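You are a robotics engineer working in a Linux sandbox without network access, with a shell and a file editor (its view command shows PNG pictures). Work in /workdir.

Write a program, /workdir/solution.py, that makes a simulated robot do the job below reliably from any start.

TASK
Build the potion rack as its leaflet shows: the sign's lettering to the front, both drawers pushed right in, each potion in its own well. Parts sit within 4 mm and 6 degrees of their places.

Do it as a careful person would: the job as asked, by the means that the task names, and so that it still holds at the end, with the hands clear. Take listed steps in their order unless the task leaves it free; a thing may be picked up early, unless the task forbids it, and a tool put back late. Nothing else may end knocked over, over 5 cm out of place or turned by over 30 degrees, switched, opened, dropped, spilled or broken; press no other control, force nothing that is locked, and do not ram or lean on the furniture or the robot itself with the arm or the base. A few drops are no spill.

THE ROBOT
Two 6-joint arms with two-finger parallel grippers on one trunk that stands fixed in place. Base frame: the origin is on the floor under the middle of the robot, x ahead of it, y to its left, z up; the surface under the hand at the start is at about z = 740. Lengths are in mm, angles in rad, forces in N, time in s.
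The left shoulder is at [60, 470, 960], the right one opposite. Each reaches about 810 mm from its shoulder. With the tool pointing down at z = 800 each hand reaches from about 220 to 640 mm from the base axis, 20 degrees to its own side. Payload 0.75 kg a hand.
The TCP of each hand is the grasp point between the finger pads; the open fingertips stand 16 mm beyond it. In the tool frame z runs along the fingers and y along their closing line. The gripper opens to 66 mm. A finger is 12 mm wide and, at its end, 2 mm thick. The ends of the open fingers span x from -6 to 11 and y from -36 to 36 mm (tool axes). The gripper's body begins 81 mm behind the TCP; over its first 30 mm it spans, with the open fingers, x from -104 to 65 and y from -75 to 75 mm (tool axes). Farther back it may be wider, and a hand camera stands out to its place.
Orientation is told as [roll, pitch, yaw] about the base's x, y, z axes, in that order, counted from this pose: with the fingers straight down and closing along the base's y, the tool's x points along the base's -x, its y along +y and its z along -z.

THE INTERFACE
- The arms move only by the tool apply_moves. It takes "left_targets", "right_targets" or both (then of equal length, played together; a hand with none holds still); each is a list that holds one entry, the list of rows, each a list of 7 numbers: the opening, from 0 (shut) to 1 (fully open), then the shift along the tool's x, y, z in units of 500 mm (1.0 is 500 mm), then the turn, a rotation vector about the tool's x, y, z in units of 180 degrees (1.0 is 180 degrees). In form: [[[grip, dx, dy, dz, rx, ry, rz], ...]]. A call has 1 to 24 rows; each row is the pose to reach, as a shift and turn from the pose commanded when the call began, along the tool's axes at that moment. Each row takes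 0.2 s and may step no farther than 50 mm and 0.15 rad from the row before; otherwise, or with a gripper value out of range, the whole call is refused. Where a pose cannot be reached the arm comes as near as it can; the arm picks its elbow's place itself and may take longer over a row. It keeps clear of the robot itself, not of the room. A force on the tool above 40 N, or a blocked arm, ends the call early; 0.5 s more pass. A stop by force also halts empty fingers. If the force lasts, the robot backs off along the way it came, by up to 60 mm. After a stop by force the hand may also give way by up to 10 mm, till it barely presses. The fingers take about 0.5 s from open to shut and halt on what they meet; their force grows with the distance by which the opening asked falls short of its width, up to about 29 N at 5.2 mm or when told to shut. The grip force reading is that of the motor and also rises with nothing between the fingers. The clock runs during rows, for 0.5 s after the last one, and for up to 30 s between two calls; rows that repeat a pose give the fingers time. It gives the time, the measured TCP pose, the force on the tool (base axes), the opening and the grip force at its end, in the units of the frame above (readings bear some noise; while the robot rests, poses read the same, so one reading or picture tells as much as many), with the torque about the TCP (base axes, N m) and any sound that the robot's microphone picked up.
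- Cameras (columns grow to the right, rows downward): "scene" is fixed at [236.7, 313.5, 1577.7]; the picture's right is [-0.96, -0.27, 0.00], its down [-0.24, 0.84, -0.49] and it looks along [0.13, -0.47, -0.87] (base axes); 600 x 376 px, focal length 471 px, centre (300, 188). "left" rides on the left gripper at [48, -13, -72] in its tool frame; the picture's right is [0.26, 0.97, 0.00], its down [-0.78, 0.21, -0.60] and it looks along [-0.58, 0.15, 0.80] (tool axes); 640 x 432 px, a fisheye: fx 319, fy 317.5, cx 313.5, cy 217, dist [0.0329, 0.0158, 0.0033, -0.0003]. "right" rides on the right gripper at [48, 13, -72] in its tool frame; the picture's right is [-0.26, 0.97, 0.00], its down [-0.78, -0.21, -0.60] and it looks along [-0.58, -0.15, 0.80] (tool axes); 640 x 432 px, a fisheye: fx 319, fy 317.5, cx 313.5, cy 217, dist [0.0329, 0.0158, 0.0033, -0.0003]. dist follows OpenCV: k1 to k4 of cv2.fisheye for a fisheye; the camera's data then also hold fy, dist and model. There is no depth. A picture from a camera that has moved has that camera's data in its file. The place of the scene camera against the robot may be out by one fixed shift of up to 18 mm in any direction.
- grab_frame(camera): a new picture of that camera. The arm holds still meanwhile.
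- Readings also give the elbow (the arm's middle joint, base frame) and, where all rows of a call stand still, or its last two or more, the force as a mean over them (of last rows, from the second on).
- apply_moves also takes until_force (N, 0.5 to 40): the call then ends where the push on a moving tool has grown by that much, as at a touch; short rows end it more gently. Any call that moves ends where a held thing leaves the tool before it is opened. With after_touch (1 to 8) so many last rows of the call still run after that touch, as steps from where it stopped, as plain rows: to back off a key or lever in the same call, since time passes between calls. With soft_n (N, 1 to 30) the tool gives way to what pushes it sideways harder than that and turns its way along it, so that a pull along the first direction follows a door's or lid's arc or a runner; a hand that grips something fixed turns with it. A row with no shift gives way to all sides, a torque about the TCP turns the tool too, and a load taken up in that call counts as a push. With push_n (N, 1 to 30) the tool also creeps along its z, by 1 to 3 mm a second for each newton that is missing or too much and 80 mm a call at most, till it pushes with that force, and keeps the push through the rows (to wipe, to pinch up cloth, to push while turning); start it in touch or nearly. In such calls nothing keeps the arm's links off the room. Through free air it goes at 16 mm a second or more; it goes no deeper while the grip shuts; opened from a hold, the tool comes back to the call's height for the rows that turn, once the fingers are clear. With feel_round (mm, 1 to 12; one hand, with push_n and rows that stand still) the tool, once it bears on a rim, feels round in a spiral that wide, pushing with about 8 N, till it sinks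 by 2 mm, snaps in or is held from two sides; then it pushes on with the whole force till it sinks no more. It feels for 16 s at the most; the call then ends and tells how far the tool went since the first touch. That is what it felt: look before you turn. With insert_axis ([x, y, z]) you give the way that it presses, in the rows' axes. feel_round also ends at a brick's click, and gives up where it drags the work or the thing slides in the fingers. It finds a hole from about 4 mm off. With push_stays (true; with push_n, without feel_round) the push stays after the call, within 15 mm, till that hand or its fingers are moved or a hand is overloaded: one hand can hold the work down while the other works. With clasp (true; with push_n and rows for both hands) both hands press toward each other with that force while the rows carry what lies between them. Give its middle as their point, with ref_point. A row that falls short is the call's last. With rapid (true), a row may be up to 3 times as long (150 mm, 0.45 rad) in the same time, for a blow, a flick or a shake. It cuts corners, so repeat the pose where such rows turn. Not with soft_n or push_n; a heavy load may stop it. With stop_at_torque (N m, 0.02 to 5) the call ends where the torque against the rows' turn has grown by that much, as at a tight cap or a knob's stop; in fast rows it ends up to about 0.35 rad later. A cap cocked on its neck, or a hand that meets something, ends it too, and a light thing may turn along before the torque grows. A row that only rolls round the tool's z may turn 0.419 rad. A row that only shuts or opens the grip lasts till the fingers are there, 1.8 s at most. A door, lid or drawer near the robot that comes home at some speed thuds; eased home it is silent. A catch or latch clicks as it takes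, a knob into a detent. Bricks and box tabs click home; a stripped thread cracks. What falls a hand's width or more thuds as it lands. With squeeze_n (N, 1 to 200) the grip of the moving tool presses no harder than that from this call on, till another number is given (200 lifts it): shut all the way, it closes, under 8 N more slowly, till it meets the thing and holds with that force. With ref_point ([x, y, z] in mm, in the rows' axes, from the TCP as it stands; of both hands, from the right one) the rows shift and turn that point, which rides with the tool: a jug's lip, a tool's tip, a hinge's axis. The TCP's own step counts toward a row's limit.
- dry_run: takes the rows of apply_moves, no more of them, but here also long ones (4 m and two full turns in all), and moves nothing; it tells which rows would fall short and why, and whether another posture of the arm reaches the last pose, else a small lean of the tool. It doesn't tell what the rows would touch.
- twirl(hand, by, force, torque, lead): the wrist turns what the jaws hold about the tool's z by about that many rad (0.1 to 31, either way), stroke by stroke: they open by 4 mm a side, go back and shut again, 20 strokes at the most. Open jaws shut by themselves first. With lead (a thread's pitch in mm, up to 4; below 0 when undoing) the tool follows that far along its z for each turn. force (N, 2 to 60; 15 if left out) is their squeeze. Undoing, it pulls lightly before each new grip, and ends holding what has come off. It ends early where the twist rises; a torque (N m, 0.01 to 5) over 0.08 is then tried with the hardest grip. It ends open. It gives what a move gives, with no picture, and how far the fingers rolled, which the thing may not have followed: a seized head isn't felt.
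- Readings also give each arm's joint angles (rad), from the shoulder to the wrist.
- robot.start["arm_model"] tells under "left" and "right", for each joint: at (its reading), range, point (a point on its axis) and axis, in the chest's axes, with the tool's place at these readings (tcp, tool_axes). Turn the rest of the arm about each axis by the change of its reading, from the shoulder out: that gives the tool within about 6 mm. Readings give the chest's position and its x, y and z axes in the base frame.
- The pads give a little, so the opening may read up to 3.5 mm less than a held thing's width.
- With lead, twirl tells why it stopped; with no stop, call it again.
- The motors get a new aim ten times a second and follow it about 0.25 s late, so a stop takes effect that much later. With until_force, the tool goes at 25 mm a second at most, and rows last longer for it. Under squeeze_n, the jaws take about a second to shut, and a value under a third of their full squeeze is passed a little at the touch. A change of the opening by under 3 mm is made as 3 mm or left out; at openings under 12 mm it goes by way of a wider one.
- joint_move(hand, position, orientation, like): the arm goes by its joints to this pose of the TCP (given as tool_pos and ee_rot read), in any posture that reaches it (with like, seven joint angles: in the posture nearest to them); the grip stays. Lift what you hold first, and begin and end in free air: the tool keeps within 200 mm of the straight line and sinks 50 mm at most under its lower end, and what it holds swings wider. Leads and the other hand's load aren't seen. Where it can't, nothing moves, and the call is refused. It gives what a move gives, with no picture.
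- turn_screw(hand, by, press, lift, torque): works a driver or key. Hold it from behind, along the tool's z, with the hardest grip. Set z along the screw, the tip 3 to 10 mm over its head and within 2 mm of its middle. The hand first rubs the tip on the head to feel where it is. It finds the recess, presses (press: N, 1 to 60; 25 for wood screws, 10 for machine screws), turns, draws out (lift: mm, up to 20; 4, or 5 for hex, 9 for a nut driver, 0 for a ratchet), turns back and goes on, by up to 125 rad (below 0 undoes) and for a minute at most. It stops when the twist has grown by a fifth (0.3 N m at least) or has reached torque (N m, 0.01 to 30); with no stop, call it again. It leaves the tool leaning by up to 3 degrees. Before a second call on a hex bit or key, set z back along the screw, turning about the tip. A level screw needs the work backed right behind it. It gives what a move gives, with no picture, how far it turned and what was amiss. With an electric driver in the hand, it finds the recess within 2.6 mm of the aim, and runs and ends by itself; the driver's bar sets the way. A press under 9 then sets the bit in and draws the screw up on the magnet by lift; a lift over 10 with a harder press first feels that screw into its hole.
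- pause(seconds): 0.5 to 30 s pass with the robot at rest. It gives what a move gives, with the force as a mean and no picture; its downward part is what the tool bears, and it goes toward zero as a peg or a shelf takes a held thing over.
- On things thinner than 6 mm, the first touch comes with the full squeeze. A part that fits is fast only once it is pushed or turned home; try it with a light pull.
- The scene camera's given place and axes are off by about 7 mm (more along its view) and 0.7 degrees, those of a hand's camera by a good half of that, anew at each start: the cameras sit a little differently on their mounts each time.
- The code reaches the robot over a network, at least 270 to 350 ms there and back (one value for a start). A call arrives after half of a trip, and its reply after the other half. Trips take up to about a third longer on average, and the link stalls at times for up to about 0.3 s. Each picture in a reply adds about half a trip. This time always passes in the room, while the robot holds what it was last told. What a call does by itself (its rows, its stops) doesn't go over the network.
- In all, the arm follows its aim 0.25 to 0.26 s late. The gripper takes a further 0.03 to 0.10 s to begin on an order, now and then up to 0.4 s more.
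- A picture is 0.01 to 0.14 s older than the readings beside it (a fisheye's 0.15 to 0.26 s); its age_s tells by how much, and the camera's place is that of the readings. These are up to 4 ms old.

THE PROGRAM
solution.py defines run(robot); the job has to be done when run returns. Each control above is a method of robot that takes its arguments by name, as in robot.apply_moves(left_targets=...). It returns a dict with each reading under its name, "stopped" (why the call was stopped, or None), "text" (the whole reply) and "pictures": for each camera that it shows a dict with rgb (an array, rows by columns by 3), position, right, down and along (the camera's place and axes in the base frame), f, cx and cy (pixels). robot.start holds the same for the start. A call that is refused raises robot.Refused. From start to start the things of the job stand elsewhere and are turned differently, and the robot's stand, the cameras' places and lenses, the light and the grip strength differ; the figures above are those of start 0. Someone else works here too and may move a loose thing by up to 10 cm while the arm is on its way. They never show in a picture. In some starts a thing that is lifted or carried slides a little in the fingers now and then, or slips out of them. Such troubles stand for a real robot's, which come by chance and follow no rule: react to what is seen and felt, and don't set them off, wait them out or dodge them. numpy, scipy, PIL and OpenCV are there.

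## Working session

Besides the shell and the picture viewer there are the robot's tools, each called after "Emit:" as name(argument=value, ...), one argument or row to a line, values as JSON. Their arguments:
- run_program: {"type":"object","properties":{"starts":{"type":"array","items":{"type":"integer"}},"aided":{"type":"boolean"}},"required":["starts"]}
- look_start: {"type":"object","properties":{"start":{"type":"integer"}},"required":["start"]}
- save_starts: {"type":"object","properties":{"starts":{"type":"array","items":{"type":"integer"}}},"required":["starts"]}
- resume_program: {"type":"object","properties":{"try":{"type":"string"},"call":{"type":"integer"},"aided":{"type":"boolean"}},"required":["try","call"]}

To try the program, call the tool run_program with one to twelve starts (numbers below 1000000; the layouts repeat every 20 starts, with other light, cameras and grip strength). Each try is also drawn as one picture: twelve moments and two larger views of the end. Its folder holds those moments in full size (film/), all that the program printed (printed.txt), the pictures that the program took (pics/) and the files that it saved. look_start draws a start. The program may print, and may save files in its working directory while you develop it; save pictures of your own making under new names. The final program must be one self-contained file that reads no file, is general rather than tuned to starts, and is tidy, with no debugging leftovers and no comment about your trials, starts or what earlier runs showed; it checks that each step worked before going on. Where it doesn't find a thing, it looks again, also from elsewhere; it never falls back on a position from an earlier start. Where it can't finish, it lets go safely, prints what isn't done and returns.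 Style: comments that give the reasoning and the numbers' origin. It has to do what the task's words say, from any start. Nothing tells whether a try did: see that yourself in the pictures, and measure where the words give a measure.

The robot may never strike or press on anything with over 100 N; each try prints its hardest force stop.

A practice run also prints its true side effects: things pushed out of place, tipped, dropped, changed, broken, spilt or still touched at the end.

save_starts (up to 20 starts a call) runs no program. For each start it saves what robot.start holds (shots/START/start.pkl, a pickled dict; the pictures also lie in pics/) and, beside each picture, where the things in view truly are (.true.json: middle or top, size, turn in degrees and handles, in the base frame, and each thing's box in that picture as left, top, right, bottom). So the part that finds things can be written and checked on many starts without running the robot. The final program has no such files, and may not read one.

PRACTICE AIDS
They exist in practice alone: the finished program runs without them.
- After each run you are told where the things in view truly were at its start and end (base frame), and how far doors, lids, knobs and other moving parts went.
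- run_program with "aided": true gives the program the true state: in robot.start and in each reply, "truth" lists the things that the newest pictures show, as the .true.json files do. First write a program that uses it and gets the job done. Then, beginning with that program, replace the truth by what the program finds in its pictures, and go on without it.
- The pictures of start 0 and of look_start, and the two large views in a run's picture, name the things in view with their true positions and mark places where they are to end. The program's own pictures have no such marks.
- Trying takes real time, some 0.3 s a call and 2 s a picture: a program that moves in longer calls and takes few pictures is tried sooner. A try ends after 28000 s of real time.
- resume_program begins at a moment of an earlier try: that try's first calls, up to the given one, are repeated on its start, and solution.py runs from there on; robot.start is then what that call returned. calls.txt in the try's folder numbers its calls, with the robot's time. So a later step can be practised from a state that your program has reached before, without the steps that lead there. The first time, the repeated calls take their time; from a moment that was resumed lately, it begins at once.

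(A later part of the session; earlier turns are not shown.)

Emit:
run_program(
  starts=[1000,1001,1002,1003,1004,1005,1006,1007,1008,1009],
)

```text
start 1000: the program ran to its end; ended at 996 s after 513 calls; force stops 0; side effects: none; picture: runs/043_start1000/film.png
truly, at the start (base frame, mm): stepped side middle [518.0, 126.0, 831.0], turned 0.0 degrees; bottle tread middle [378.0, 95.0, 756.0], turned -90.0 degrees; herb drawer middle [422.0, -301.0, 766.0], turned -80.0 degrees; stepped side middle [458.0, 114.0, 831.0], turned -180.0 degrees; bottle tread middle [277.0, 18.0, 756.0], turned -89.0 degrees; herb drawer middle [422.0, -398.0, 766.0], turned -105.0 degrees; drawer divider middle [488.0, 18.0, 773.0], turned -90.0 degrees; potions sign middle [521.0, -352.0, 769.0], turned -90.0 degrees; red potion middle [328.0, -377.0, 774.0], turned -90.0 degrees; yellow potion middle [320.0, -258.0, 774.0], turned 61.0 degrees; blue potion middle [299.0, -449.0, 774.0], turned -69.0 degrees; green potion middle [289.0, -310.0, 774.0], turned -13.0 degrees; potion rack plinth middle [428.0, -130.0, 764.0], turned -90.0 degrees; potion rack board middle [403.0, -130.0, 750.0], turned -90.0 degrees
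truly, at the end (base frame, mm): stepped side middle [435.0, -196.0, 837.0], turned -90.0 degrees; bottle tread middle [444.0, -130.0, 854.0], turned -90.0 degrees; herb drawer middle [408.0, -98.0, 786.0], turned -90.0 degrees; stepped side middle [435.0, -64.0, 837.0], turned -90.0 degrees; bottle tread middle [400.0, -130.0, 812.0], turned -90.0 degrees; herb drawer middle [409.0, -163.0, 786.0], turned -90.0 degrees; drawer divider middle [416.0, -130.0, 780.0], turned -90.0 degrees; potions sign middle [479.0, -130.0, 919.0], turned -90.0 degrees; red potion middle [400.0, -102.0, 835.0], turned 80.0 degrees; yellow potion middle [400.0, -158.0, 835.0], turned -89.0 degrees; blue potion middle [444.0, -102.0, 877.0], turned 125.0 degrees; green potion middle [443.0, -158.0, 877.0], turned 103.0 degrees; tea towel middle [548.0, -603.0, 760.0], its own corners [[542.0, -735.0, 741.0], [608.0, -621.0, 742.0], [491.0, -498.0, 741.0], [521.0, -687.0, 759.0]], 23% lying open
the rack is built

start 1001: the program ran to its end; ended at 998 s after 375 calls; force stops 0; side effects: none; picture: runs/043_start1001/film.png
truly, at the start (base frame, mm): stepped side middle [568.0, 176.0, 831.0], turned 0.0 degrees; bottle tread middle [428.0, 145.0, 756.0], turned -90.0 degrees; herb drawer middle [472.0, -251.0, 766.0], turned -80.0 degrees; stepped side middle [508.0, 164.0, 831.0], turned -180.0 degrees; bottle tread middle [342.0, 14.0, 756.0], turned 81.0 degrees; herb drawer middle [461.0, -357.0, 766.0], turned -30.0 degrees; drawer divider middle [538.0, 68.0, 773.0], turned -90.0 degrees; potions sign middle [571.0, -302.0, 769.0], turned -90.0 degrees; red potion middle [378.0, -327.0, 774.0], turned -90.0 degrees; yellow potion middle [378.0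, -215.0, 774.0], turned -90.0 degrees; blue potion middle [340.0, -399.0, 774.0], turned -157.0 degrees; green potion middle [356.0, -261.0, 774.0], turned 135.0 degrees; potion rack plinth middle [478.0, -80.0, 764.0], turned -90.0 degrees; potion rack board middle [453.0, -80.0, 750.0], turned -90.0 degrees
truly, at the end (base frame, mm): stepped side middle [481.0, -15.0, 837.0], turned -90.0 degrees; bottle tread middle [490.0, -81.0, 854.0], turned -90.0 degrees; herb drawer middle [470.0, -252.0, 766.0], turned -80.0 degrees; stepped side middle [481.0, -147.0, 837.0], turned -90.0 degrees; bottle tread middle [446.0, -81.0, 812.0], turned 90.0 degrees; herb drawer middle [460.0, -359.0, 766.0], turned -30.0 degrees; drawer divider middle [462.0, -81.0, 780.0], turned 90.0 degrees; potions sign middle [612.0, -142.0, 749.0], turned -90.0 degrees; red potion middle [377.0, -328.0, 774.0], turned -90.0 degrees; yellow potion middle [377.0, -216.0, 774.0], turned -90.0 degrees; blue potion middle [339.0, -401.0, 774.0], turned -156.0 degrees; green potion middle [355.0, -263.0, 774.0], turned 135.0 degrees; tea towel middle [598.0, -553.0, 760.0], its own corners [[592.0, -685.0, 741.0], [658.0, -571.0, 742.0], [541.0, -448.0, 741.0], [571.0, -637.0, 759.0]], 23% lying open
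the side isn't where it was
the right arm has stopped in row 8 (right hand): the held thing left the tool; the commanded pose is now the measured one
the sign has slipped out
no hand can get at the sign
no hand can get at the sign
no hand can get at the sign
giving up: no hand can get at the sign
not in place: sign
not in place: left drawer
not in place: right drawer
not in place: blue potion
not in place: green potion
not in place: red potion
not in place: yellow potion

start 1002: the program ran to its end; ended at 1050 s after 566 calls; force stops 0; side effects: none; picture: runs/043_start1002/film.png
truly, at the start (base frame, mm): stepped side middle [568.0, 126.0, 831.0], turned 0.0 degrees; bottle tread middle [428.0, 95.0, 756.0], turned -90.0 degrees; herb drawer middle [472.0, -301.0, 766.0], turned -80.0 degrees; stepped side middle [508.0, 114.0, 831.0], turned -180.0 degrees; bottle tread middle [351.0, 36.0, 756.0], turned 93.0 degrees; herb drawer middle [472.0, -398.0, 766.0], turned -105.0 degrees; drawer divider middle [538.0, 18.0, 773.0], turned -90.0 degrees; potions sign middle [571.0, -352.0, 769.0], turned -90.0 degrees; red potion middle [378.0, -377.0, 774.0], turned -90.0 degrees; yellow potion middle [378.0, -265.0, 774.0], turned -90.0 degrees; blue potion middle [340.0, -444.0, 774.0], turned -166.0 degrees; green potion middle [353.0, -321.0, 774.0], turned -90.0 degrees; potion rack plinth middle [478.0, -130.0, 764.0], turned -90.0 degrees; potion rack board middle [453.0, -130.0, 750.0], turned -90.0 degrees; potion rack leaflet middle [743.0, -153.0, 873.0], turned -91.0 degrees
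truly, at the end (base frame, mm): stepped side middle [483.0, -65.0, 837.0], turned -90.0 degrees; bottle tread middle [493.0, -131.0, 854.0], turned -90.0 degrees; herb drawer middle [457.0, -99.0, 786.0], turned -90.0 degrees; stepped side middle [484.0, -197.0, 837.0], turned -90.0 degrees; bottle tread middle [449.0, -132.0, 812.0], turned 90.0 degrees; herb drawer middle [457.0, -164.0, 786.0], turned -90.0 degrees; drawer divider middle [465.0, -131.0, 780.0], turned -90.0 degrees; potions sign middle [527.0, -131.0, 919.0], turned -90.0 degrees; red potion middle [449.0, -104.0, 835.0], turned 79.0 degrees; yellow potion middle [449.0, -160.0, 835.0], turned -18.0 degrees; blue potion middle [492.0, -103.0, 877.0], turned -19.0 degrees; green potion middle [493.0, -159.0, 877.0], turned 151.0 degrees; tea towel middle [598.0, -603.0, 760.0], its own corners [[591.0, -736.0, 741.0], [657.0, -621.0, 742.0], [541.0, -498.0, 741.0], [570.0, -688.0, 759.0]], 23% lying open
the sign isn't where it was
the rack is built

start 1003: the program ran to its end; ended at 985 s after 526 calls; force stops 0; side effects: none; picture: runs/043_start1003/film.png
truly, at the start (base frame, mm): stepped side middle [568.0, 276.0, 831.0], turned 0.0 degrees; bottle tread middle [443.0, 280.0, 756.0], turned -75.0 degrees; herb drawer middle [472.0, -151.0, 766.0], turned -80.0 degrees; stepped side middle [508.0, 264.0, 831.0], turned -180.0 degrees; bottle tread middle [305.0, 161.0, 756.0], turned -84.0 degrees; herb drawer middle [472.0, -248.0, 766.0], turned -105.0 degrees; drawer divider middle [538.0, 168.0, 773.0], turned -90.0 degrees; potions sign middle [571.0, -202.0, 769.0], turned -90.0 degrees; red potion middle [378.0, -227.0, 774.0], turned -90.0 degrees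; yellow potion middle [378.0, -115.0, 774.0], turned -90.0 degrees; blue potion middle [365.0, -299.0, 774.0], turned 29.0 degrees; green potion middle [353.0, -171.0, 774.0], turned -90.0 degrees; potion rack plinth middle [478.0, 20.0, 764.0], turned -90.0 degrees; potion rack board middle [453.0, 20.0, 750.0], turned -90.0 degrees
truly, at the end (base frame, mm): stepped side middle [483.0, -45.0, 837.0], turned -90.0 degrees; bottle tread middle [448.0, 21.0, 812.0], turned 90.0 degrees; herb drawer middle [458.0, 54.0, 786.0], turned -90.0 degrees; stepped side middle [484.0, 87.0, 837.0], turned -90.0 degrees; bottle tread middle [493.0, 21.0, 854.0], turned 90.0 degrees; herb drawer middle [457.0, -11.0, 786.0], turned -90.0 degrees; drawer divider middle [465.0, 21.0, 780.0], turned -90.0 degrees; potions sign middle [527.0, 20.0, 919.0], turned -90.0 degrees; red potion middle [449.0, 49.0, 835.0], turned -28.0 degrees; yellow potion middle [449.0, -7.0, 835.0], turned -33.0 degrees; blue potion middle [492.0, 49.0, 877.0], turned -70.0 degrees; green potion middle [493.0, -7.0, 877.0], turned -66.0 degrees; tea towel middle [598.0, -453.0, 760.0], its own corners [[591.0, -585.0, 741.0], [658.0, -471.0, 742.0], [541.0, -348.0, 741.0], [571.0, -537.0, 759.0]], 23% lying open
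the rack is built

start 1004: the program ran to its end; ended at 1019 s after 520 calls; force stops 0; side effects: none; picture: runs/043_start1004/film.png
truly, at the start (base frame, mm): stepped side middle [568.0, 326.0, 831.0], turned 0.0 degrees; bottle tread middle [428.0, 295.0, 756.0], turned -90.0 degrees; herb drawer middle [472.0, -101.0, 766.0], turned -80.0 degrees; stepped side middle [508.0, 314.0, 831.0], turned -180.0 degrees; bottle tread middle [327.0, 231.0, 756.0], turned -112.0 degrees; herb drawer middle [472.0, -198.0, 766.0], turned -105.0 degrees; drawer divider middle [538.0, 218.0, 773.0], turned -90.0 degrees; potions sign middle [571.0, -152.0, 769.0], turned -90.0 degrees; red potion middle [378.0, -177.0, 774.0], turned -90.0 degrees; yellow potion middle [371.0, -81.0, 774.0], turned -24.0 degrees; blue potion middle [353.0, -233.0, 774.0], turned -90.0 degrees; green potion middle [334.0, -124.0, 774.0], turned -76.0 degrees; potion rack plinth middle [478.0, 70.0, 764.0], turned -90.0 degrees; potion rack board middle [453.0, 70.0, 750.0], turned -90.0 degrees
truly, at the end (base frame, mm): stepped side middle [484.0, 136.0, 837.0], turned -90.0 degrees; bottle tread middle [450.0, 70.0, 812.0], turned 90.0 degrees; herb drawer middle [458.0, 37.0, 786.0], turned -90.0 degrees; stepped side middle [485.0, 4.0, 837.0], turned -90.0 degrees; bottle tread middle [493.0, 70.0, 854.0], turned 90.0 degrees; herb drawer middle [458.0, 102.0, 786.0], turned -90.0 degrees; drawer divider middle [466.0, 70.0, 780.0], turned -90.0 degrees; potions sign middle [528.0, 70.0, 919.0], turned -90.0 degrees; red potion middle [449.0, 98.0, 835.0], turned 158.0 degrees; yellow potion middle [450.0, 42.0, 835.0], turned 8.0 degrees; blue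 potion middle [493.0, 98.0, 877.0], turned 174.0 degrees; green potion middle [493.0, 42.0, 877.0], turned -70.0 degrees; tea towel middle [598.0, -403.0, 760.0], its own corners [[591.0, -536.0, 741.0], [657.0, -421.0, 742.0], [541.0, -298.0, 741.0], [570.0, -488.0, 759.0]], 23% lying open
the rack is built

start 1005: the program ran to its end; ended at 1004 s after 528 calls; force stops 0; side effects: none; picture: runs/043_start1005/film.png
truly, at the start (base frame, mm): stepped side middle [568.0, 276.0, 831.0], turned 0.0 degrees; bottle tread middle [450.0, 245.0, 756.0], turned -94.0 degrees; herb drawer middle [472.0, -151.0, 766.0], turned -80.0 degrees; stepped side middle [508.0, 264.0, 831.0], turned -180.0 degrees; bottle tread middle [324.0, 213.0, 756.0], turned -71.0 degrees; herb drawer middle [472.0, -248.0, 766.0], turned -105.0 degrees; drawer divider middle [538.0, 168.0, 773.0], turned -90.0 degrees; potions sign middle [571.0, -202.0, 769.0], turned -90.0 degrees; red potion middle [378.0, -227.0, 774.0], turned -90.0 degrees; yellow potion middle [378.0, -115.0, 774.0], turned -90.0 degrees; blue potion middle [353.0, -283.0, 774.0], turned -90.0 degrees; green potion middle [353.0, -171.0, 774.0], turned -90.0 degrees; potion rack plinth middle [478.0, 20.0, 764.0], turned -90.0 degrees; potion rack board middle [453.0, 20.0, 750.0], turned -90.0 degrees
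truly, at the end (base frame, mm): stepped side middle [485.0, -45.0, 837.0], turned -90.0 degrees; bottle tread middle [493.0, 21.0, 854.0], turned 90.0 degrees; herb drawer middle [458.0, 54.0, 786.0], turned -90.0 degrees; stepped side middle [485.0, 87.0, 837.0], turned -90.0 degrees; bottle tread middle [450.0, 22.0, 812.0], turned 90.0 degrees; herb drawer middle [458.0, -11.0, 786.0], turned -90.0 degrees; drawer divider middle [466.0, 21.0, 780.0], turned -90.0 degrees; potions sign middle [529.0, 21.0, 919.0], turned -90.0 degrees; red potion middle [450.0, 50.0, 835.0], turned -21.0 degrees; yellow potion middle [450.0, -6.0, 835.0], turned 133.0 degrees; blue potion middle [493.0, 49.0, 877.0], turned 161.0 degrees; green potion middle [493.0, -7.0, 877.0], turned -64.0 degrees; tea towel middle [598.0, -453.0, 760.0], its own corners [[591.0, -585.0, 741.0], [658.0, -471.0, 742.0], [541.0, -348.0, 741.0], [571.0, -537.0, 759.0]], 23% lying open
the rack is built

start 1006: the program ran to its end; ended at 1178 s after 583 calls; force stops 0; side effects: none; picture: runs/043_start1006/film.png
truly, at the start (base frame, mm): stepped side middle [618.0, 276.0, 831.0], turned 0.0 degrees; bottle tread middle [478.0, 245.0, 756.0], turned -90.0 degrees; herb drawer middle [522.0, -151.0, 766.0], turned -80.0 degrees; stepped side middle [558.0, 264.0, 831.0], turned -180.0 degrees; bottle tread middle [397.0, 217.0, 756.0], turned 98.0 degrees; herb drawer middle [522.0, -248.0, 766.0], turned -105.0 degrees; drawer divider middle [588.0, 168.0, 773.0], turned -90.0 degrees; potions sign middle [621.0, -202.0, 769.0], turned -90.0 degrees; red potion middle [428.0, -227.0, 774.0], turned -90.0 degrees; yellow potion middle [411.0, -115.0, 774.0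], turned 18.0 degrees; blue potion middle [418.0, -268.0, 774.0], turned -179.0 degrees; green potion middle [403.0, -171.0, 774.0], turned -90.0 degrees; potion rack plinth middle [528.0, 20.0, 764.0], turned -90.0 degrees; potion rack board middle [503.0, 20.0, 750.0], turned -90.0 degrees
truly, at the end (base frame, mm): stepped side middle [535.0, -46.0, 837.0], turned -90.0 degrees; bottle tread middle [499.0, 19.0, 812.0], turned -90.0 degrees; herb drawer middle [509.0, 52.0, 786.0], turned -90.0 degrees; stepped side middle [534.0, 86.0, 837.0], turned -90.0 degrees; bottle tread middle [543.0, 20.0, 854.0], turned -90.0 degrees; herb drawer middle [509.0, -13.0, 786.0], turned -90.0 degrees; drawer divider middle [516.0, 20.0, 780.0], turned -90.0 degrees; potions sign middle [578.0, 19.0, 919.0], turned -90.0 degrees; red potion middle [499.0, 47.0, 835.0], turned 160.0 degrees; yellow potion middle [499.0, -9.0, 835.0], turned 45.0 degrees; blue potion middle [543.0, 47.0, 877.0], turned 82.0 degrees; green potion middle [543.0, -9.0, 877.0], turned -93.0 degrees; tea towel middle [648.0, -453.0, 760.0], its own corners [[641.0, -586.0, 741.0], [707.0, -471.0, 742.0], [591.0, -348.0, 741.0], [620.0, -538.0, 759.0]], 23% lying open
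the right hand's camera can't see the sign
no hand can get at the drawer
the rack is built

start 1007: the program ran to its end; ended at 1131 s after 588 calls; force stops 0; side effects: none; picture: runs/043_start1007/film.png
truly, at the start (base frame, mm): stepped side middle [518.0, 276.0, 831.0], turned 0.0 degrees; bottle tread middle [378.0, 245.0, 756.0], turned -90.0 degrees; herb drawer middle [422.0, -151.0, 766.0], turned -80.0 degrees; stepped side middle [458.0, 264.0, 831.0], turned -180.0 degrees; bottle tread middle [300.0, 245.0, 756.0], turned -90.0 degrees; herb drawer middle [422.0, -248.0, 766.0], turned -105.0 degrees; drawer divider middle [488.0, 168.0, 773.0], turned -90.0 degrees; potions sign middle [521.0, -202.0, 769.0], turned -90.0 degrees; red potion middle [328.0, -227.0, 774.0], turned -90.0 degrees; yellow potion middle [328.0, -115.0, 774.0], turned -90.0 degrees; blue potion middle [303.0, -283.0, 774.0], turned -90.0 degrees; green potion middle [303.0, -171.0, 774.0], turned -90.0 degrees; potion rack plinth middle [428.0, 20.0, 764.0], turned -90.0 degrees; potion rack board middle [403.0, 20.0, 750.0], turned -90.0 degrees; potion rack leaflet middle [687.0, -77.0, 873.0], turned -84.0 degrees
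truly, at the end (base frame, mm): stepped side middle [434.0, -45.0, 837.0], turned -90.0 degrees; bottle tread middle [399.0, 22.0, 812.0], turned -90.0 degrees; herb drawer middle [408.0, 53.0, 786.0], turned -90.0 degrees; stepped side middle [434.0, 87.0, 837.0], turned -90.0 degrees; bottle tread middle [443.0, 21.0, 854.0], turned 90.0 degrees; herb drawer middle [408.0, -12.0, 786.0], turned -90.0 degrees; drawer divider middle [415.0, 21.0, 780.0], turned -90.0 degrees; potions sign middle [478.0, 21.0, 919.0], turned -90.0 degrees; red potion middle [400.0, 50.0, 835.0], turned 161.0 degrees; yellow potion middle [399.0, -7.0, 835.0], turned -23.0 degrees; blue potion middle [443.0, 49.0, 877.0], turned 173.0 degrees; green potion middle [443.0, -8.0, 877.0], turned -168.0 degrees; tea towel middle [548.0, -453.0, 760.0], its own corners [[541.0, -586.0, 741.0], [607.0, -471.0, 742.0], [491.0, -348.0, 741.0], [520.0, -538.0, 759.0]], 23% lying open
the sign has slid in the fingers
the sign has slid in the fingers
the rack is built

start 1008: the program ran to its end; ended at 1111 s after 566 calls; force stops 0; side effects: none; picture: runs/043_start1008/film.png
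truly, at the start (base frame, mm): stepped side middle [568.0, 126.0, 831.0], turned 0.0 degrees; bottle tread middle [428.0, 95.0, 756.0], turned -90.0 degrees; herb drawer middle [472.0, -301.0, 766.0], turned -80.0 degrees; stepped side middle [508.0, 114.0, 831.0], turned -180.0 degrees; bottle tread middle [317.0, 101.0, 756.0], turned -98.0 degrees; herb drawer middle [472.0, -398.0, 766.0], turned -105.0 degrees; drawer divider middle [538.0, 18.0, 773.0], turned -90.0 degrees; potions sign middle [571.0, -352.0, 769.0], turned -90.0 degrees; red potion middle [378.0, -377.0, 774.0], turned -90.0 degrees; yellow potion middle [397.0, -289.0, 774.0], turned 88.0 degrees; blue potion middle [353.0, -433.0, 774.0], turned -90.0 degrees; green potion middle [353.0, -321.0, 774.0], turned -90.0 degrees; potion rack plinth middle [478.0, -130.0, 764.0], turned -90.0 degrees; potion rack board middle [453.0, -130.0, 750.0], turned -90.0 degrees
truly, at the end (base frame, mm): stepped side middle [485.0, -63.0, 837.0], turned -90.0 degrees; bottle tread middle [494.0, -129.0, 854.0], turned -90.0 degrees; herb drawer middle [459.0, -162.0, 786.0], turned -90.0 degrees; stepped side middle [485.0, -195.0, 837.0], turned -90.0 degrees; bottle tread middle [450.0, -129.0, 812.0], turned -90.0 degrees; herb drawer middle [458.0, -97.0, 786.0], turned -90.0 degrees; drawer divider middle [466.0, -129.0, 780.0], turned 90.0 degrees; potions sign middle [529.0, -129.0, 919.0], turned -90.0 degrees; red potion middle [450.0, -101.0, 835.0], turned 94.0 degrees; yellow potion middle [450.0, -157.0, 835.0], turned -89.0 degrees; blue potion middle [494.0, -101.0, 877.0], turned 144.0 degrees; green potion middle [494.0, -157.0, 877.0], turned 40.0 degrees; tea towel middle [598.0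, -603.0, 760.0], its own corners [[591.0, -736.0, 741.0], [657.0, -621.0, 742.0], [541.0, -498.0, 741.0], [570.0, -688.0, 759.0]], 23% lying open
the rack is built

start 1009: the program ran to its end; ended at 1273 s after 611 calls; force stops 0; side effects: none; picture: runs/043_start1009/film.png
truly, at the start (base frame, mm): stepped side middle [568.0, 326.0, 831.0], turned 0.0 degrees; bottle tread middle [422.0, 339.0, 756.0], turned 101.0 degrees; herb drawer middle [468.0, -84.0, 766.0], turned 97.0 degrees; stepped side middle [508.0, 314.0, 831.0], turned -180.0 degrees; bottle tread middle [324.0, 251.0, 756.0], turned 79.0 degrees; herb drawer middle [472.0, -198.0, 766.0], turned -105.0 degrees; drawer divider middle [538.0, 218.0, 773.0], turned -90.0 degrees; potions sign middle [571.0, -152.0, 769.0], turned -90.0 degrees; red potion middle [378.0, -177.0, 774.0], turned -90.0 degrees; yellow potion middle [392.0, -80.0, 774.0], turned -134.0 degrees; blue potion middle [353.0, -233.0, 774.0], turned -90.0 degrees; green potion middle [353.0, -121.0, 774.0], turned -90.0 degrees; potion rack plinth middle [478.0, 70.0, 764.0], turned -90.0 degrees; potion rack board middle [453.0, 70.0, 750.0], turned -90.0 degrees
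truly, at the end (base frame, mm): stepped side middle [483.0, 137.0, 837.0], turned -90.0 degrees; bottle tread middle [447.0, 71.0, 812.0], turned -90.0 degrees; herb drawer middle [457.0, 103.0, 786.0], turned -90.0 degrees; stepped side middle [482.0, 5.0, 837.0], turned -90.0 degrees; bottle tread middle [491.0, 71.0, 854.0], turned -90.0 degrees; herb drawer middle [456.0, 39.0, 786.0], turned -90.0 degrees; drawer divider middle [464.0, 71.0, 780.0], turned -90.0 degrees; potions sign middle [526.0, 70.0, 919.0], turned -90.0 degrees; red potion middle [447.0, 99.0, 835.0], turned 157.0 degrees; yellow potion middle [447.0, 43.0, 835.0], turned -102.0 degrees; blue potion middle [491.0, 99.0, 877.0], turned -92.0 degrees; green potion middle [491.0, 43.0, 877.0], turned -67.0 degrees; tea towel middle [598.0, -403.0, 760.0], its own corners [[591.0, -536.0, 741.0], [657.0, -421.0, 742.0], [541.0, -298.0, 741.0], [570.0, -488.0, 759.0]], 23% lying open
the left arm has stopped in row 5 (left hand): the held thing left the tool; the commanded pose is now the measured one
the side has slipped out
the drawer isn't where it was
the rack is built
```

View /workdir/runs/043_start1001/film.png

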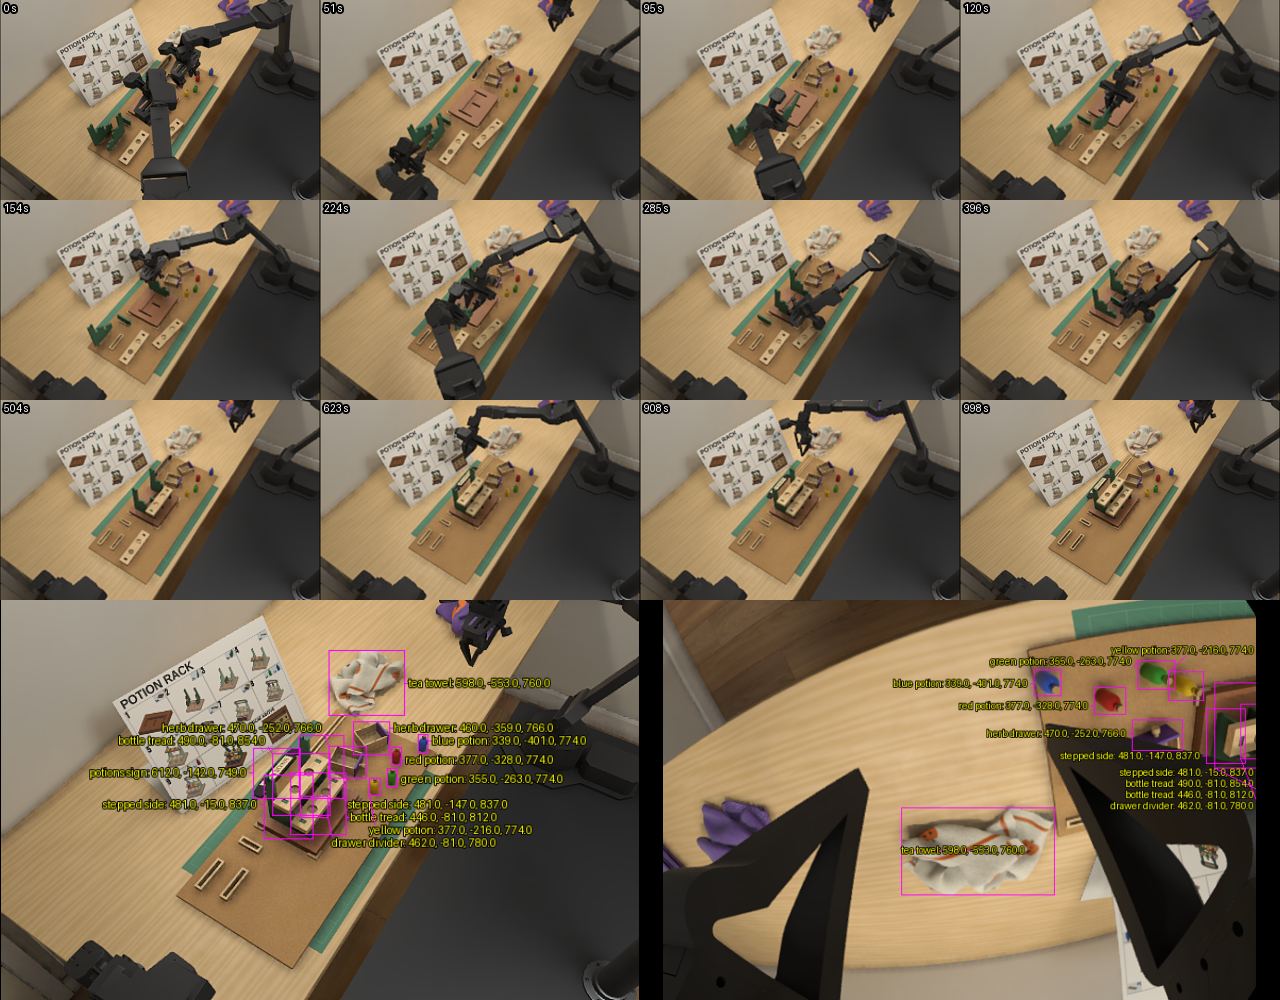

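View /workdir/runs/043_start1009/film.png

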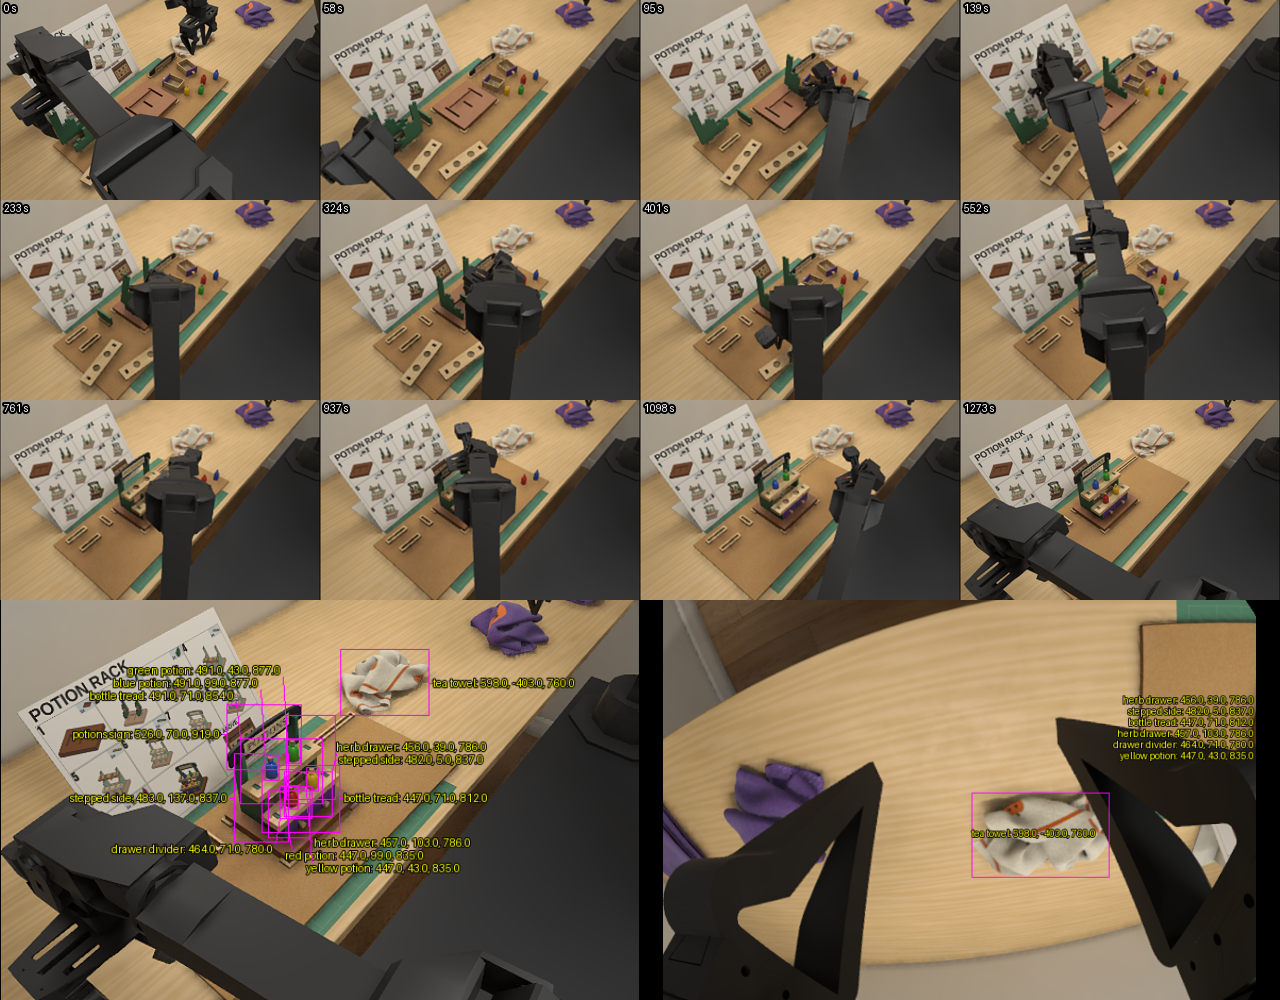

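```bash
cd /workdir && cp solution.py tmp/solution_043.py && ls runs/043_start1001 runs/043_start1001/film && tail -5 runs/043_start1001/calls.txt | cut -c1-200 && grep -n "left the tool" runs/043_start1001/calls.txt | cut -c1-200; wc -l src/*.py
```

```text
runs/043_start1001:
calls.txt
film
film.png
pics
printed.txt
solution.py

runs/043_start1001/film:
00_0s.png
01_51s.png
02_95s.png
03_120s.png
04_154s.png
05_224s.png
06_285s.png
07_396s.png
08_504s.png
09_623s.png
10_908s.png
11_998s.png
371 956.6 s grab_frame
372 968.4 s apply_moves
373 968.7 s grab_frame
374 996.3 s apply_moves
375 997.5 s apply_moves
   151 src/a_geom.py
   251 src/b_shapes.py
   389 src/c_vision.py
   208 src/d_arm.py
   189 src/e_bench.py
   232 src/f_plan.py
   290 src/g_route.py
   116 src/h_places.py
   185 src/i_act.py
   226 src/j_find.py
   163 src/k_seat.py
   180 src/l_stock.py
   194 src/m_job.py
  2774 total
```

```bash
cd /workdir && cat src/e_bench.py src/f_plan.py
```

```text
from d_arm import *

# ----------------------------------------------------------------------------
# What stands on the bench, and looking at it
# ----------------------------------------------------------------------------

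SHAPES = {"side": Shape(side_solids()), "divider": Shape(divider_solids()), "tread": Shape(tread_solids()),
          "sign": Shape(sign_solids()), "drawer": Shape(drawer_solids()), "plinth": Shape(plinth_solids()),
          "board": Shape(*board_solids()), "surroundings": Shape([], surroundings_solids()),
          "ground": Shape([], ground_solids()), "stand": Shape([], stand_solids()),
          "unexplored": Shape([], unexplored_solids()),
          **{name: Shape(potion_solids(name), spacing=2.2) for name in COLOURS if "potion" in name}}
BOARD_LEVEL = 749.0  # the task gives the bench as 740 high; the board and the mat under it add 9 mm
UNSWUNG = 0.62  # seen edge on, a plate that has swung round in the fingers still matches half of its edge points
# In the order of the search: what is found no longer misleads it, so the most striking parts come first.
KIT = ("red potion", "yellow potion", "green potion", "blue potion", "drawer", "drawer", "side", "side", "divider",
       "sign", "tread", "tread")


class Part(Body):
    """A part of the kit. drift is how far it may stray between two looks, as a covariance."""

    def __init__(self, name):
        super().__init__(name, np.eye(4), SHAPES[name])
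        self.kind = name.split()[-1]
        self.drift = self.place = self.origin = None
        self.support, self.doubtful = (0, 0.0), False
        self.failures = collections.Counter()  # by arm and grasp

    def lay(self, where, mm, degrees):
        """It lies on something level, so its height and tilt are known best."""
        level = inv(where) @ shift(*apply(where, self.shape.middle))
        self.put(where, None, spread((mm, mm, mm / 3), (degrees / 3, degrees / 3, degrees), level))
        self.drift = spread((0.25, 0.25, 0.05), (0.1, 0.1, 0.25), level)

    def relabel(self, twin):
        """Takes as its frame another one in which it looks the same."""
        self.local, effect = self.local @ twin, twist_map(inv(twin))
        self.origin = None if self.origin is None else self.origin @ twin
        self.doubt, self.drift = effect @ self.doubt @ effect.T, effect @ self.drift @ effect.T

    def keep_to_place(self):
        """A part that has been built in can only be within its play; that makes it a landmark, too."""
        home, play = self.place.plinth.pose @ self.place.local, self.place.play
        stray = np.clip(to_twist(inv(home) @ self.pose), -play, play)
        self.put(home @ from_twist(stray), None, np.diag(play / 2.5) ** 2)

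    def leave_place(self):
        if self.place:
            self.place.part = self.place = None

    def attach(self, hand, tool, pinch):
        """Between flat pads it turns easily, slides seldom, and can hardly tilt."""
        self.local, self.parent = inv(tool), hand
        self.doubt = spread((1, 0.5, 0.7), (1.5, 2.5, 1.5), tool @ shift(*pinch))
        self.drift = spread((0.3, 0.2, 0.15), (0.4, 3, 0.4), tool @ shift(*pinch))


class Bench:
    def __init__(self, robot):
        self.robot = robot
        self.arms = [Arm(robot, "left"), Arm(robot, "right")]
        self.casts, self.last_view, self.vain_efforts = {}, None, 0
        self.astray = False  # whether the hands' bearings on the rack are in doubt
        # The plinth is the anchor: all other poses, the hands' too, are measured against it.
        # Until it has been seen, it only marks the middle of the arms' reach.
        self.plinth = Body("plinth", shift(480, 0, BOARD_LEVEL), SHAPES["plinth"])
        self.board = Body("board", np.eye(4), SHAPES["board"], self.plinth)
        self.surroundings = Body("surroundings", np.eye(4), SHAPES["surroundings"], self.plinth)
        self.unexplored = Body("unexplored", np.eye(4), SHAPES["unexplored"], self.plinth)
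        self.parts, self.missing = [], [Part(name) for name in KIT]

    def other(self, arm):
        return self.arms[1 - self.arms.index(arm)]

    def obstacles(self, but=None):
        """A missing part may still be where it was last seen."""
        unsure = {self.unexplored if part.drift is None else part for part in self.missing}
        return [body for body in [*self.things, *unsure, self.surroundings, self.stand] if body is not but]

    @property
    def stand(self):
        left, right = (arm.kinematics.shoulder + arm.error.state[12:15] for arm in self.arms)
        return Body("stand", pose((left + right) / 2, rot(EZ * (right - left)[0] / (left - right)[1])), SHAPES["stand"])

    @property
    def things(self):
        return [self.board, self.plinth, *self.parts]

    @property
    def landmarks(self):
        return [self.board, self.plinth, *(part for part in self.parts if part.place)]

    @property
    def bodies(self):
        return self.things + [body for arm in self.arms for body in arm.bodies]

    def calibrate_camera(self, arm, picture):
        """The fingers' outlines tell how the camera sits on its mount. A crease can pass for one, hence the tries."""
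        arm.camera.doubt, tries = spread((2.8, 2.8, 5.5), 0.3), []
        for _ in range(8):
            fit = Fit([View(picture, arm.camera)], arm.fingers, arm.fingers).run()
            tries.append((fit.support(*arm.fingers)[1], arm.camera.local))
            fit.restore(fit.priors)
        arm.camera.local, arm.camera.doubt = best_rated(tries)[1], None

    def picture(self, arm):
        return self.robot.grab_frame(camera=arm.name)["pictures"][arm.name]

    def view(self, arm, picture=None):
        return View(picture or self.picture(arm), arm.camera, self.casts.get(arm, np.zeros(3)))

    def fit(self, arm, view):
        """Fits the hand, the board (loose by 1 mm against the plinth) and all parts to a picture of that hand."""
        self.board.local, self.board.doubt = np.eye(4), spread((0.7, 0.7, 0), (0, 0, 0.3))
        arm.hand.local, arm.hand.doubt = arm.error.true_pose(arm.q), arm.error.doubt_at(arm.q)
        fit = Fit([view], self.bodies, self.things).run(balance=True)
        arm.hand.doubt = None
        return fit

    def keep(self, arm, fit):
        arm.error.learn(arm.q, arm.hand.local, fit.doubt_of(arm.hand))
        self.casts[arm] = fit.views[0].cast
        for part in self.parts:
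            part.doubt = fit.doubt_of(part) + part.drift
            if part.place:
                part.keep_to_place()

    def look(self, arm, part=None, picture=None):
        """Takes a picture, learns from it, and marks the parts that should show in it and don't.

        The given part is the one that matters now; it is also sought a little way from where it was.
        """
        view = self.view(arm, picture)
        fit = self.fit(arm, view)
        count, share = fit.support(*self.landmarks)
        if count >= 15 and share < 0.7:
            fit.restore(fit.priors)
            arm.error.unsettle(arm.q)
            fit = max(fit, self.fit(arm, view), key=lambda one: one.support(*self.landmarks)[1])
            fit.restore(fit.results)
        if part and fit.misses(part, 0.75):
            fit = self._seek_near(arm, view, fit, part)
        self.astray = part is not None and count >= 30 and fit.support(*self.landmarks)[1] < 0.35
        if self.astray:
            fit.restore(fit.priors)
        else:
            self.keep(arm, fit)
        for other in self.parts:
            if other is part:
                may_swing = part is arm.held and part.kind != "potion"
                part.doubtful, part.support = fit.misses(part, UNSWUNG if may_swing else 0.45), fit.support(part)
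            elif not (other.parent or self.astray) and fit.misses(other, *((0.15, 60) if other.place else (0.3, 25))):
                other.doubtful = True
        to_camera = twist_map(inv(arm.camera.local))
        self.last_view = view.freeze(arm.fingers, to_camera @ fit.doubt_of(arm.hand) @ to_camera.T + spread(0.7, 0.1))
        return self.last_view

    def _seek_near(self, arm, view, fit, part):
        """Tries poses up to a centimetre off, and gives the fit anew if one is clearly better."""
        if part.parent is arm.hand:
            slack = spread((3, 0, 3), 0, inv(part.local))  # only along the pads
        else:
            slack = spread(3, 3, shift(*part.shape.middle))
        doubt, wider = part.doubt, 6 * part.drift + slack
        part.local = fit.priors[fit.unknowns.index(part)]
        count, share = refit(part, [view], self.bodies, wider, wider, 4)
        found = part.local
        part.doubt = doubt
        fit.restore(fit.results)
        if share < max(fit.support(part)[1] + 0.15, 0.6) or merit(count, share) < max(merit(*fit.support(part)), 0) + 4:
            return fit
        part.local, part.doubt = found, part.drift + slack / 9
        return self.fit(arm, view)

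    def in_vain(self, reason):
        """Searches and last resorts draw at random, so one that comes to nothing is worth a few more goes."""
        self.vain_efforts += 1
        raise (Mishap if self.vain_efforts < 4 else Stuck)(reason)

    def lose(self, part):
        self.parts.remove(part)
        self.missing.append(part)
        part.doubtful = False
        part.leave_place()

    def regain(self, part):
        self.missing.remove(part)
        self.parts.append(part)
from e_bench import *

# ----------------------------------------------------------------------------
# Grasps, clearances and paths
# ----------------------------------------------------------------------------

PINCH = np.array([4.4, 0, 11])  # the middle of the patch with which the fingertips hold, in the tool's frame
FINGERTIPS = np.array([4.4, 0, 16])
FAR = 25.0  # gaps beyond this aren't worked out
ROOMY = 20.0  # twice what a moving hand strays from its path
JOINT_STEPS = np.array([0.05, 0.05, 0.07, 0.1, 0.1, 0.12])  # rad to a row, which is up to about 35 mm


def gap(shape, where, other, other_where):
    """The distance between two shapes; below 0 where they overlap."""
    relative, least = inv(other_where) @ where, FAR
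    if np.linalg.norm(apply(relative, shape.middle) - other.middle) < shape.radius + other.radius + FAR:
        for a, b, a_in_b in (shape, other, relative), (other, shape, inv(relative)):
            points = apply(a_in_b, a.wires)
            points = points[((points > b.low - FAR) & (points < b.high + FAR)).all(1)]
            least = min(least, b.gaps(points).min(initial=FAR))
    return least


@functools.lru_cache(None)
def hand_shape(hand_sign, opening):
    fingers = [moved(shift(y=side * opening / 2), solid) for side in (-1, 1) for solid in sum(finger_solids(side), [])]
    return Shape([], fingers + palm_solids(hand_sign))


class Grasp:
    """The tool's pose in a part's frame. flaw rates it for carrying, seating_flaw for fitting the part in."""

    def __init__(self, tool, width, flaw, seating_flaw):
        self.tool, self.width, self.flaw, self.seating_flaw = tool, width, flaw, seating_flaw
        self.pinch = apply(tool, PINCH)
        self.wide, self.loose = int(min(width + 18, OPENING)), int(min(width + 8, OPENING))

    def fits(self, width):
        """The pads give, so the opening reads up to 3.5 mm less than the part's width."""
        return max(self.width - 4, 0.6) < width < self.width + 2.5


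# Where each kind of part can be pinched: the point, the closing line, the width, and the two flaws.
# Only one of the places that a part's symmetry makes alike is listed.
NEVER = np.inf
PINCHES = {
    "side": [((x, 0, z), EY, 8, flaw, seating) for x, z, flaw, seating in (
        (-42, 36, 0.8, 3), (-22, 38, 0.3, 0.2), (-4, 40, 0.1, 0), (0, 56, 0, 0.4), (2, 78, 0, 1.5), (20, 44, 0, 0.9),
        (22, 81, 0, 2), (44, 40, 0.3, 3), (44, 70, 0.2, 4), (44, 105, 0.2, 8), (44, 138, 0.3, NEVER))]
    + [((44, y, z), EX, 24, 2 + abs(y) / 3, NEVER) for y in (-3, 0, 3) for z in (112, 135)]
    + [((-52, y, 32), EZ, 36, 3.5, NEVER) for y in (-3, 3)],
    "divider": [((x, 0, z), EY, 8, 0, seating) for x, z, seating in ((0, 32, 0), (-11, 32, 0.2), (-24, 34, 2.5))]
    + [((x, y, z), EZ, width, 3, NEVER) for x, z, width in ((-32, 31.5, 35), (-10, 24.5, 49)) for y in (-3, 3)]
    + [((0, y, 4), EX, 44, 3, NEVER) for y in (-3, 3)],
    "tread": [((0, y, 9), EX, 42, y / 100, y / 25) for y in (0, 10, 20, 35)]
    + [((0, 66, 9), EX, 42, 0.8, NEVER), ((0, 76, 7), EZ, 14, 1, NEVER), ((-12, 0, 7), EZ, 14, 1, 3),
       ((0, 50, 5), EX, 42, 1.5, NEVER)],
    "sign": [((0, y, z), EX, 6, abs(y) / 80, abs(y) / 60)
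             for y, z in ((0, 27), (-24, 26), (24, 26), (-48, 25), (48, 25), (-72, 22), (72, 22))]
    + [((x, y, width / 2), EZ, width, 3, NEVER) for x in (-3.5, 3.5) for y, width in ((-42, 38), (0, 40), (42, 38))],
    "drawer": [((-19, 0, 21), EY, 57, 0.2, 0), ((6, 0, 21), EY, 57, 0, 3)]
    + [((-27.5, y, 27), EX, 5, 0.5, 0.5) for y in (-15, 15)] + [((6, y, 23), EY, 3, 1, NEVER) for y in (-27, 27)]
    + [((6, y, 15.5), EZ, 31, 2, NEVER) for y in (-25, 25)],
    "potion": [((0, 0, 21), EY, 22, 0, 0), ((0, 0, 44), EY, 9.4, 1, 2), ((0, 0, 25), EZ, 50, 3, NEVER)],
}
SYMMETRIES = {"divider": 2, "tread": 2, "potion": 24}  # turns about z that leave a part the same


def pinching(point, across, angles):
    """The tool's poses that shut on a point along a line, coming at it from these angles round that line."""
    for angle, sign in itertools.product(angles, (1, -1)):
        along = rot(across * angle * DEG) @ np.roll(across, 1)
        yield pose(point, np.column_stack([np.cross(sign * across, along), sign * across, along])) @ shift(*-PINCH)


def gets_round(shape, grasp, skew=np.eye(4)):
    """Whether the open hand clears the part, and both fingers meet it as they shut, even if the hand is 3 mm out."""
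    def distance(hand, tool):
        return gap(hand, tool, shape, np.eye(4))

    tool = grasp.tool @ skew
    return (all(distance(FINGER_SHAPES[side], tool @ shift(x, side * (grasp.width / 2 - 3), -3)) < 0
                for side in (-1, 1) for x in (-3, 3))
            and distance(hand_shape(0, int(grasp.width + 3)), grasp.tool) > 0.3
            and all(distance(hand_shape(0, grasp.wide), tool @ shift(z=-back)) > 3.5 for back in (-3, 20, 45)))


@functools.lru_cache(None)
def grasps_of(name):
    """All ways of coming at the pinches in which the hand clears the part itself."""
    # The upper tread goes in between the posts, where a few degrees count.
    angles = np.arange(0, 360, 7.5 if name == "tread" else 15)
    found = [Grasp(tool, width, *flaws) for point, across, width, *flaws in PINCHES[name.split()[-1]]
             for tool in pinching(point, across, angles)]
    found = [grasp for grasp in found if gets_round(SHAPES[name], grasp)]
    if name == "tread":
        # With one finger in a well, the hand stays in front of the posts and can lean, which gives more reach.
        found += [Grasp(tool, 11.5, 1.5, 2) for y in (-WELL_Y, WELL_Y)
                  for tool in pinching((-15.2, y, 13), EX, (250, 255, 270, 285, 290))]
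    return found


def symmetries_of(name):
    count = SYMMETRIES.get(name.split()[-1], 1)
    return [turn(EZ, 360 * k / count) for k in range(count)]


def posture_flaw(arm, tools):
    """Rates the postures for a stack of tool poses; infinite where the arm can't work in them."""
    tools = shift(*-arm.error.state[12:15]) @ tools
    q = arm.kinematics.joints(tools) - arm.error.state[:6]
    stretch, wrist = arm.kinematics.stretch(tools), q[..., 4] / DEG
    margin = np.minimum(q - arm.kinematics.limits[:, 0], arm.kinematics.limits[:, 1] - q).min(-1)
    # The arm is straight at 606 mm. A straight wrist is singular, and a folded one nears the forearm.
    flaw = (np.maximum(stretch - 555, 0) / 25) ** 2 + (np.maximum(45 - wrist, 0) / 12) ** 2
    flaw = flaw + (np.maximum(wrist - 92, 0) / 12) ** 2 + 0.1 * q[..., 3] ** 2 + 0.03 * q[..., 5] ** 2
    return np.where((stretch < 598) & (wrist > 22) & (wrist < 112) & (margin > 0.12), flaw, np.inf)


def crowding(arm, opening, tools, obstacles):
    """Rates how near the hand comes to the obstacles in these poses; infinite where it would touch."""
    shape, flaw = hand_shape(arm.kinematics.hand_sign, opening), 0.0
    for body in obstacles:
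        where = body.pose
        least = min(gap(shape, tool, body.shape, where) for tool in tools)
        if least < 1:
            return np.inf
        # Within 3.5 mm the hand's error may make it graze, which is harmless on the board and the plinth.
        nearness = (max(12 - least, 0) / 5) ** 2 + 3 * max(3.5 - least, 0)
        flaw += nearness * (0.3 if body.name in ("board", "plinth") else 1)
    return flaw


def forearm_points(arm, q):
    points = arm.kinematics.frames(q + arm.error.state[:6])[0] + arm.error.state[12:15]
    return np.linspace(points[2], points[3], 8)


def room_at(bench, arm, q):
    """The least gap between the arm, with what it holds, and all else."""
    tool, other = arm.error.true_pose(q), bench.other(arm)
    moving = [(hand_shape(arm.kinematics.hand_sign, int(max(arm.opening, arm.width))), tool)]
    if arm.held:
        moving.append((arm.held.shape, tool @ arm.held.local))
    obstacles = bench.obstacles(arm.held) + other.bodies
    least = min(gap(*mover, body.shape, body.pose) for mover in moving for body in obstacles)
    # A forearm is taken as 40 mm in radius.
    own, others = forearm_points(arm, q), forearm_points(other, other.q)
    least = min([least, np.linalg.norm(own[:, None] - others, axis=2).min() - 80]
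                + [shape.gaps(apply(inv(where), others)).min() - 40 for shape, where in moving]
                + [body.shape.gaps(apply(inv(body.pose), own)).min() - 40 for body in obstacles])
    return least


def raised(arm, q, height):
    """The posture so much higher, drawn in toward the shoulder as far as the reach asks for."""
    tool = shift(z=height) @ arm.kinematics.tool(q)
    inward = unit((arm.kinematics.shoulder - apply(tool, (0, 0, -HAND))) * (1, 1, 0))
    for _ in range(30):
        if arm.kinematics.stretch(tool) > 590:
            tool = shift(*8 * inward) @ tool
    return arm.kinematics.joints(tool)


def way_out(bench, arm, q):
    """The posture 35 mm on, in the direction that gives the most room; the same one if none gives more.

    Out of a long narrow, such as beside a post, it is twice as far.
    """
    def options(length):
        for rank, direction in enumerate(directions, 1):
            tools = np.array([shift(*share * length * direction) @ tool for share in (0.15, 0.35, 0.65, 1)])
            postures = arm.kinematics.joints(tools)
            rooms = [min(room_at(bench, arm, posture), ROOMY) for posture in postures]
            if arm.kinematics.stretch(tools).max() < 600 and min(rooms) > own - 1:
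                yield sum(rooms) - rank, postures[-1], rooms[-1]

    tool, own = arm.kinematics.tool(q), min(room_at(bench, arm, q), ROOMY)
    back, best = -tool[:3, 2], (4 * own + 2, q, own)
    directions = (EZ, back, unit(EZ + back), unit(EZ - EX), -EX) if arm.held else (back, unit(EZ + back), EZ)
    for length, enough in (35, ROOMY), (70, 12):
        if best[2] < enough:
            best = best_rated([best, *options(length)])
    return best[1]


def plan_path(bench, arm, goal):
    """Postures, one to a row, that lead to the goal posture: straight if there is room, else over the top."""
    def distance(a, b):
        mm, degrees = apart(arm.kinematics.tool(a), arm.kinematics.tool(b))
        return mm + 1.5 * degrees  # a degree moves the far end of a part by 1.5 mm

    def room(q, wanted, growth):
        """The room at a posture, or None if it is too little. Near the path's ends it need only grow from theirs."""
        needed = min(wanted, *(own - 1 + growth * distance(q, end) for end, own in ends))
        found = room_at(bench, arm, q) if q[4] > 0.25 else -np.inf
        return found if found >= needed else None

    def rows(corners, *needs):
        coarse = [start]
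        for a, b in zip(corners, corners[1:]):
            coarse.extend(np.linspace(a, b, int(np.ceil(np.abs((b - a) / JOINT_STEPS).max())) + 1)[1:])
        rooms = {0: ends[0][1]}
        for k in 1 + random.permutation(len(coarse) - 1):
            rooms[k] = room(coarse[k], *needs)
            if rooms[k] is None:
                return None
        # The less room, the shorter the rows: the arm then strays less, and no corner slips between two checks.
        path = []
        for k, (a, b) in enumerate(zip(coarse, coarse[1:])):
            least = min(rooms[k], rooms[k + 1])
            steps = np.linspace(a, b, int(distance(a, b) / max(1.2 * least, 8)) + 2 if least < FAR else 2)[1:]
            if any(room(q, *needs) is None for q in steps[:-1]):
                return None
            path.extend(steps)
        return path or [goal]

    random, start, limits = np.random.default_rng(0), arm.q, arm.kinematics.limits
    ends = [(q, room_at(bench, arm, q)) for q in (start, goal)]
    outs = [way_out(bench, arm, q) for q in (start, goal)]
    heights = sorted(itertools.product((0, 50, 110, 180), repeat=2), key=sum)
    needs = (ROOMY, 0.25, 0), (ROOMY, 0.25, 1), (14, 0.15, 0), (14, 0.1, 3), (8, 0.04, 3), (7, 0.01, 2)
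    for wanted, growth, strays in needs:
        for rises, _ in itertools.product(heights, range(max(strays, 1))):
            first, last = (raised(arm, q, rise) if rise else q for q, rise in zip(outs, rises))
            stray = (first + last) / 2 + random.normal((0, -0.3, 0, 0, 0, 0), (0.25, 0.2, 0.25, 0.4, 0.3, 0.7))
            corners = np.array([start, outs[0], first, stray if strays else first, last, outs[1], goal])
            if ((corners[2:] > limits[:, 0]) & (corners[2:] < limits[:, 1])).all():
                if path := rows(corners, wanted, growth):
                    return path
    return None
```

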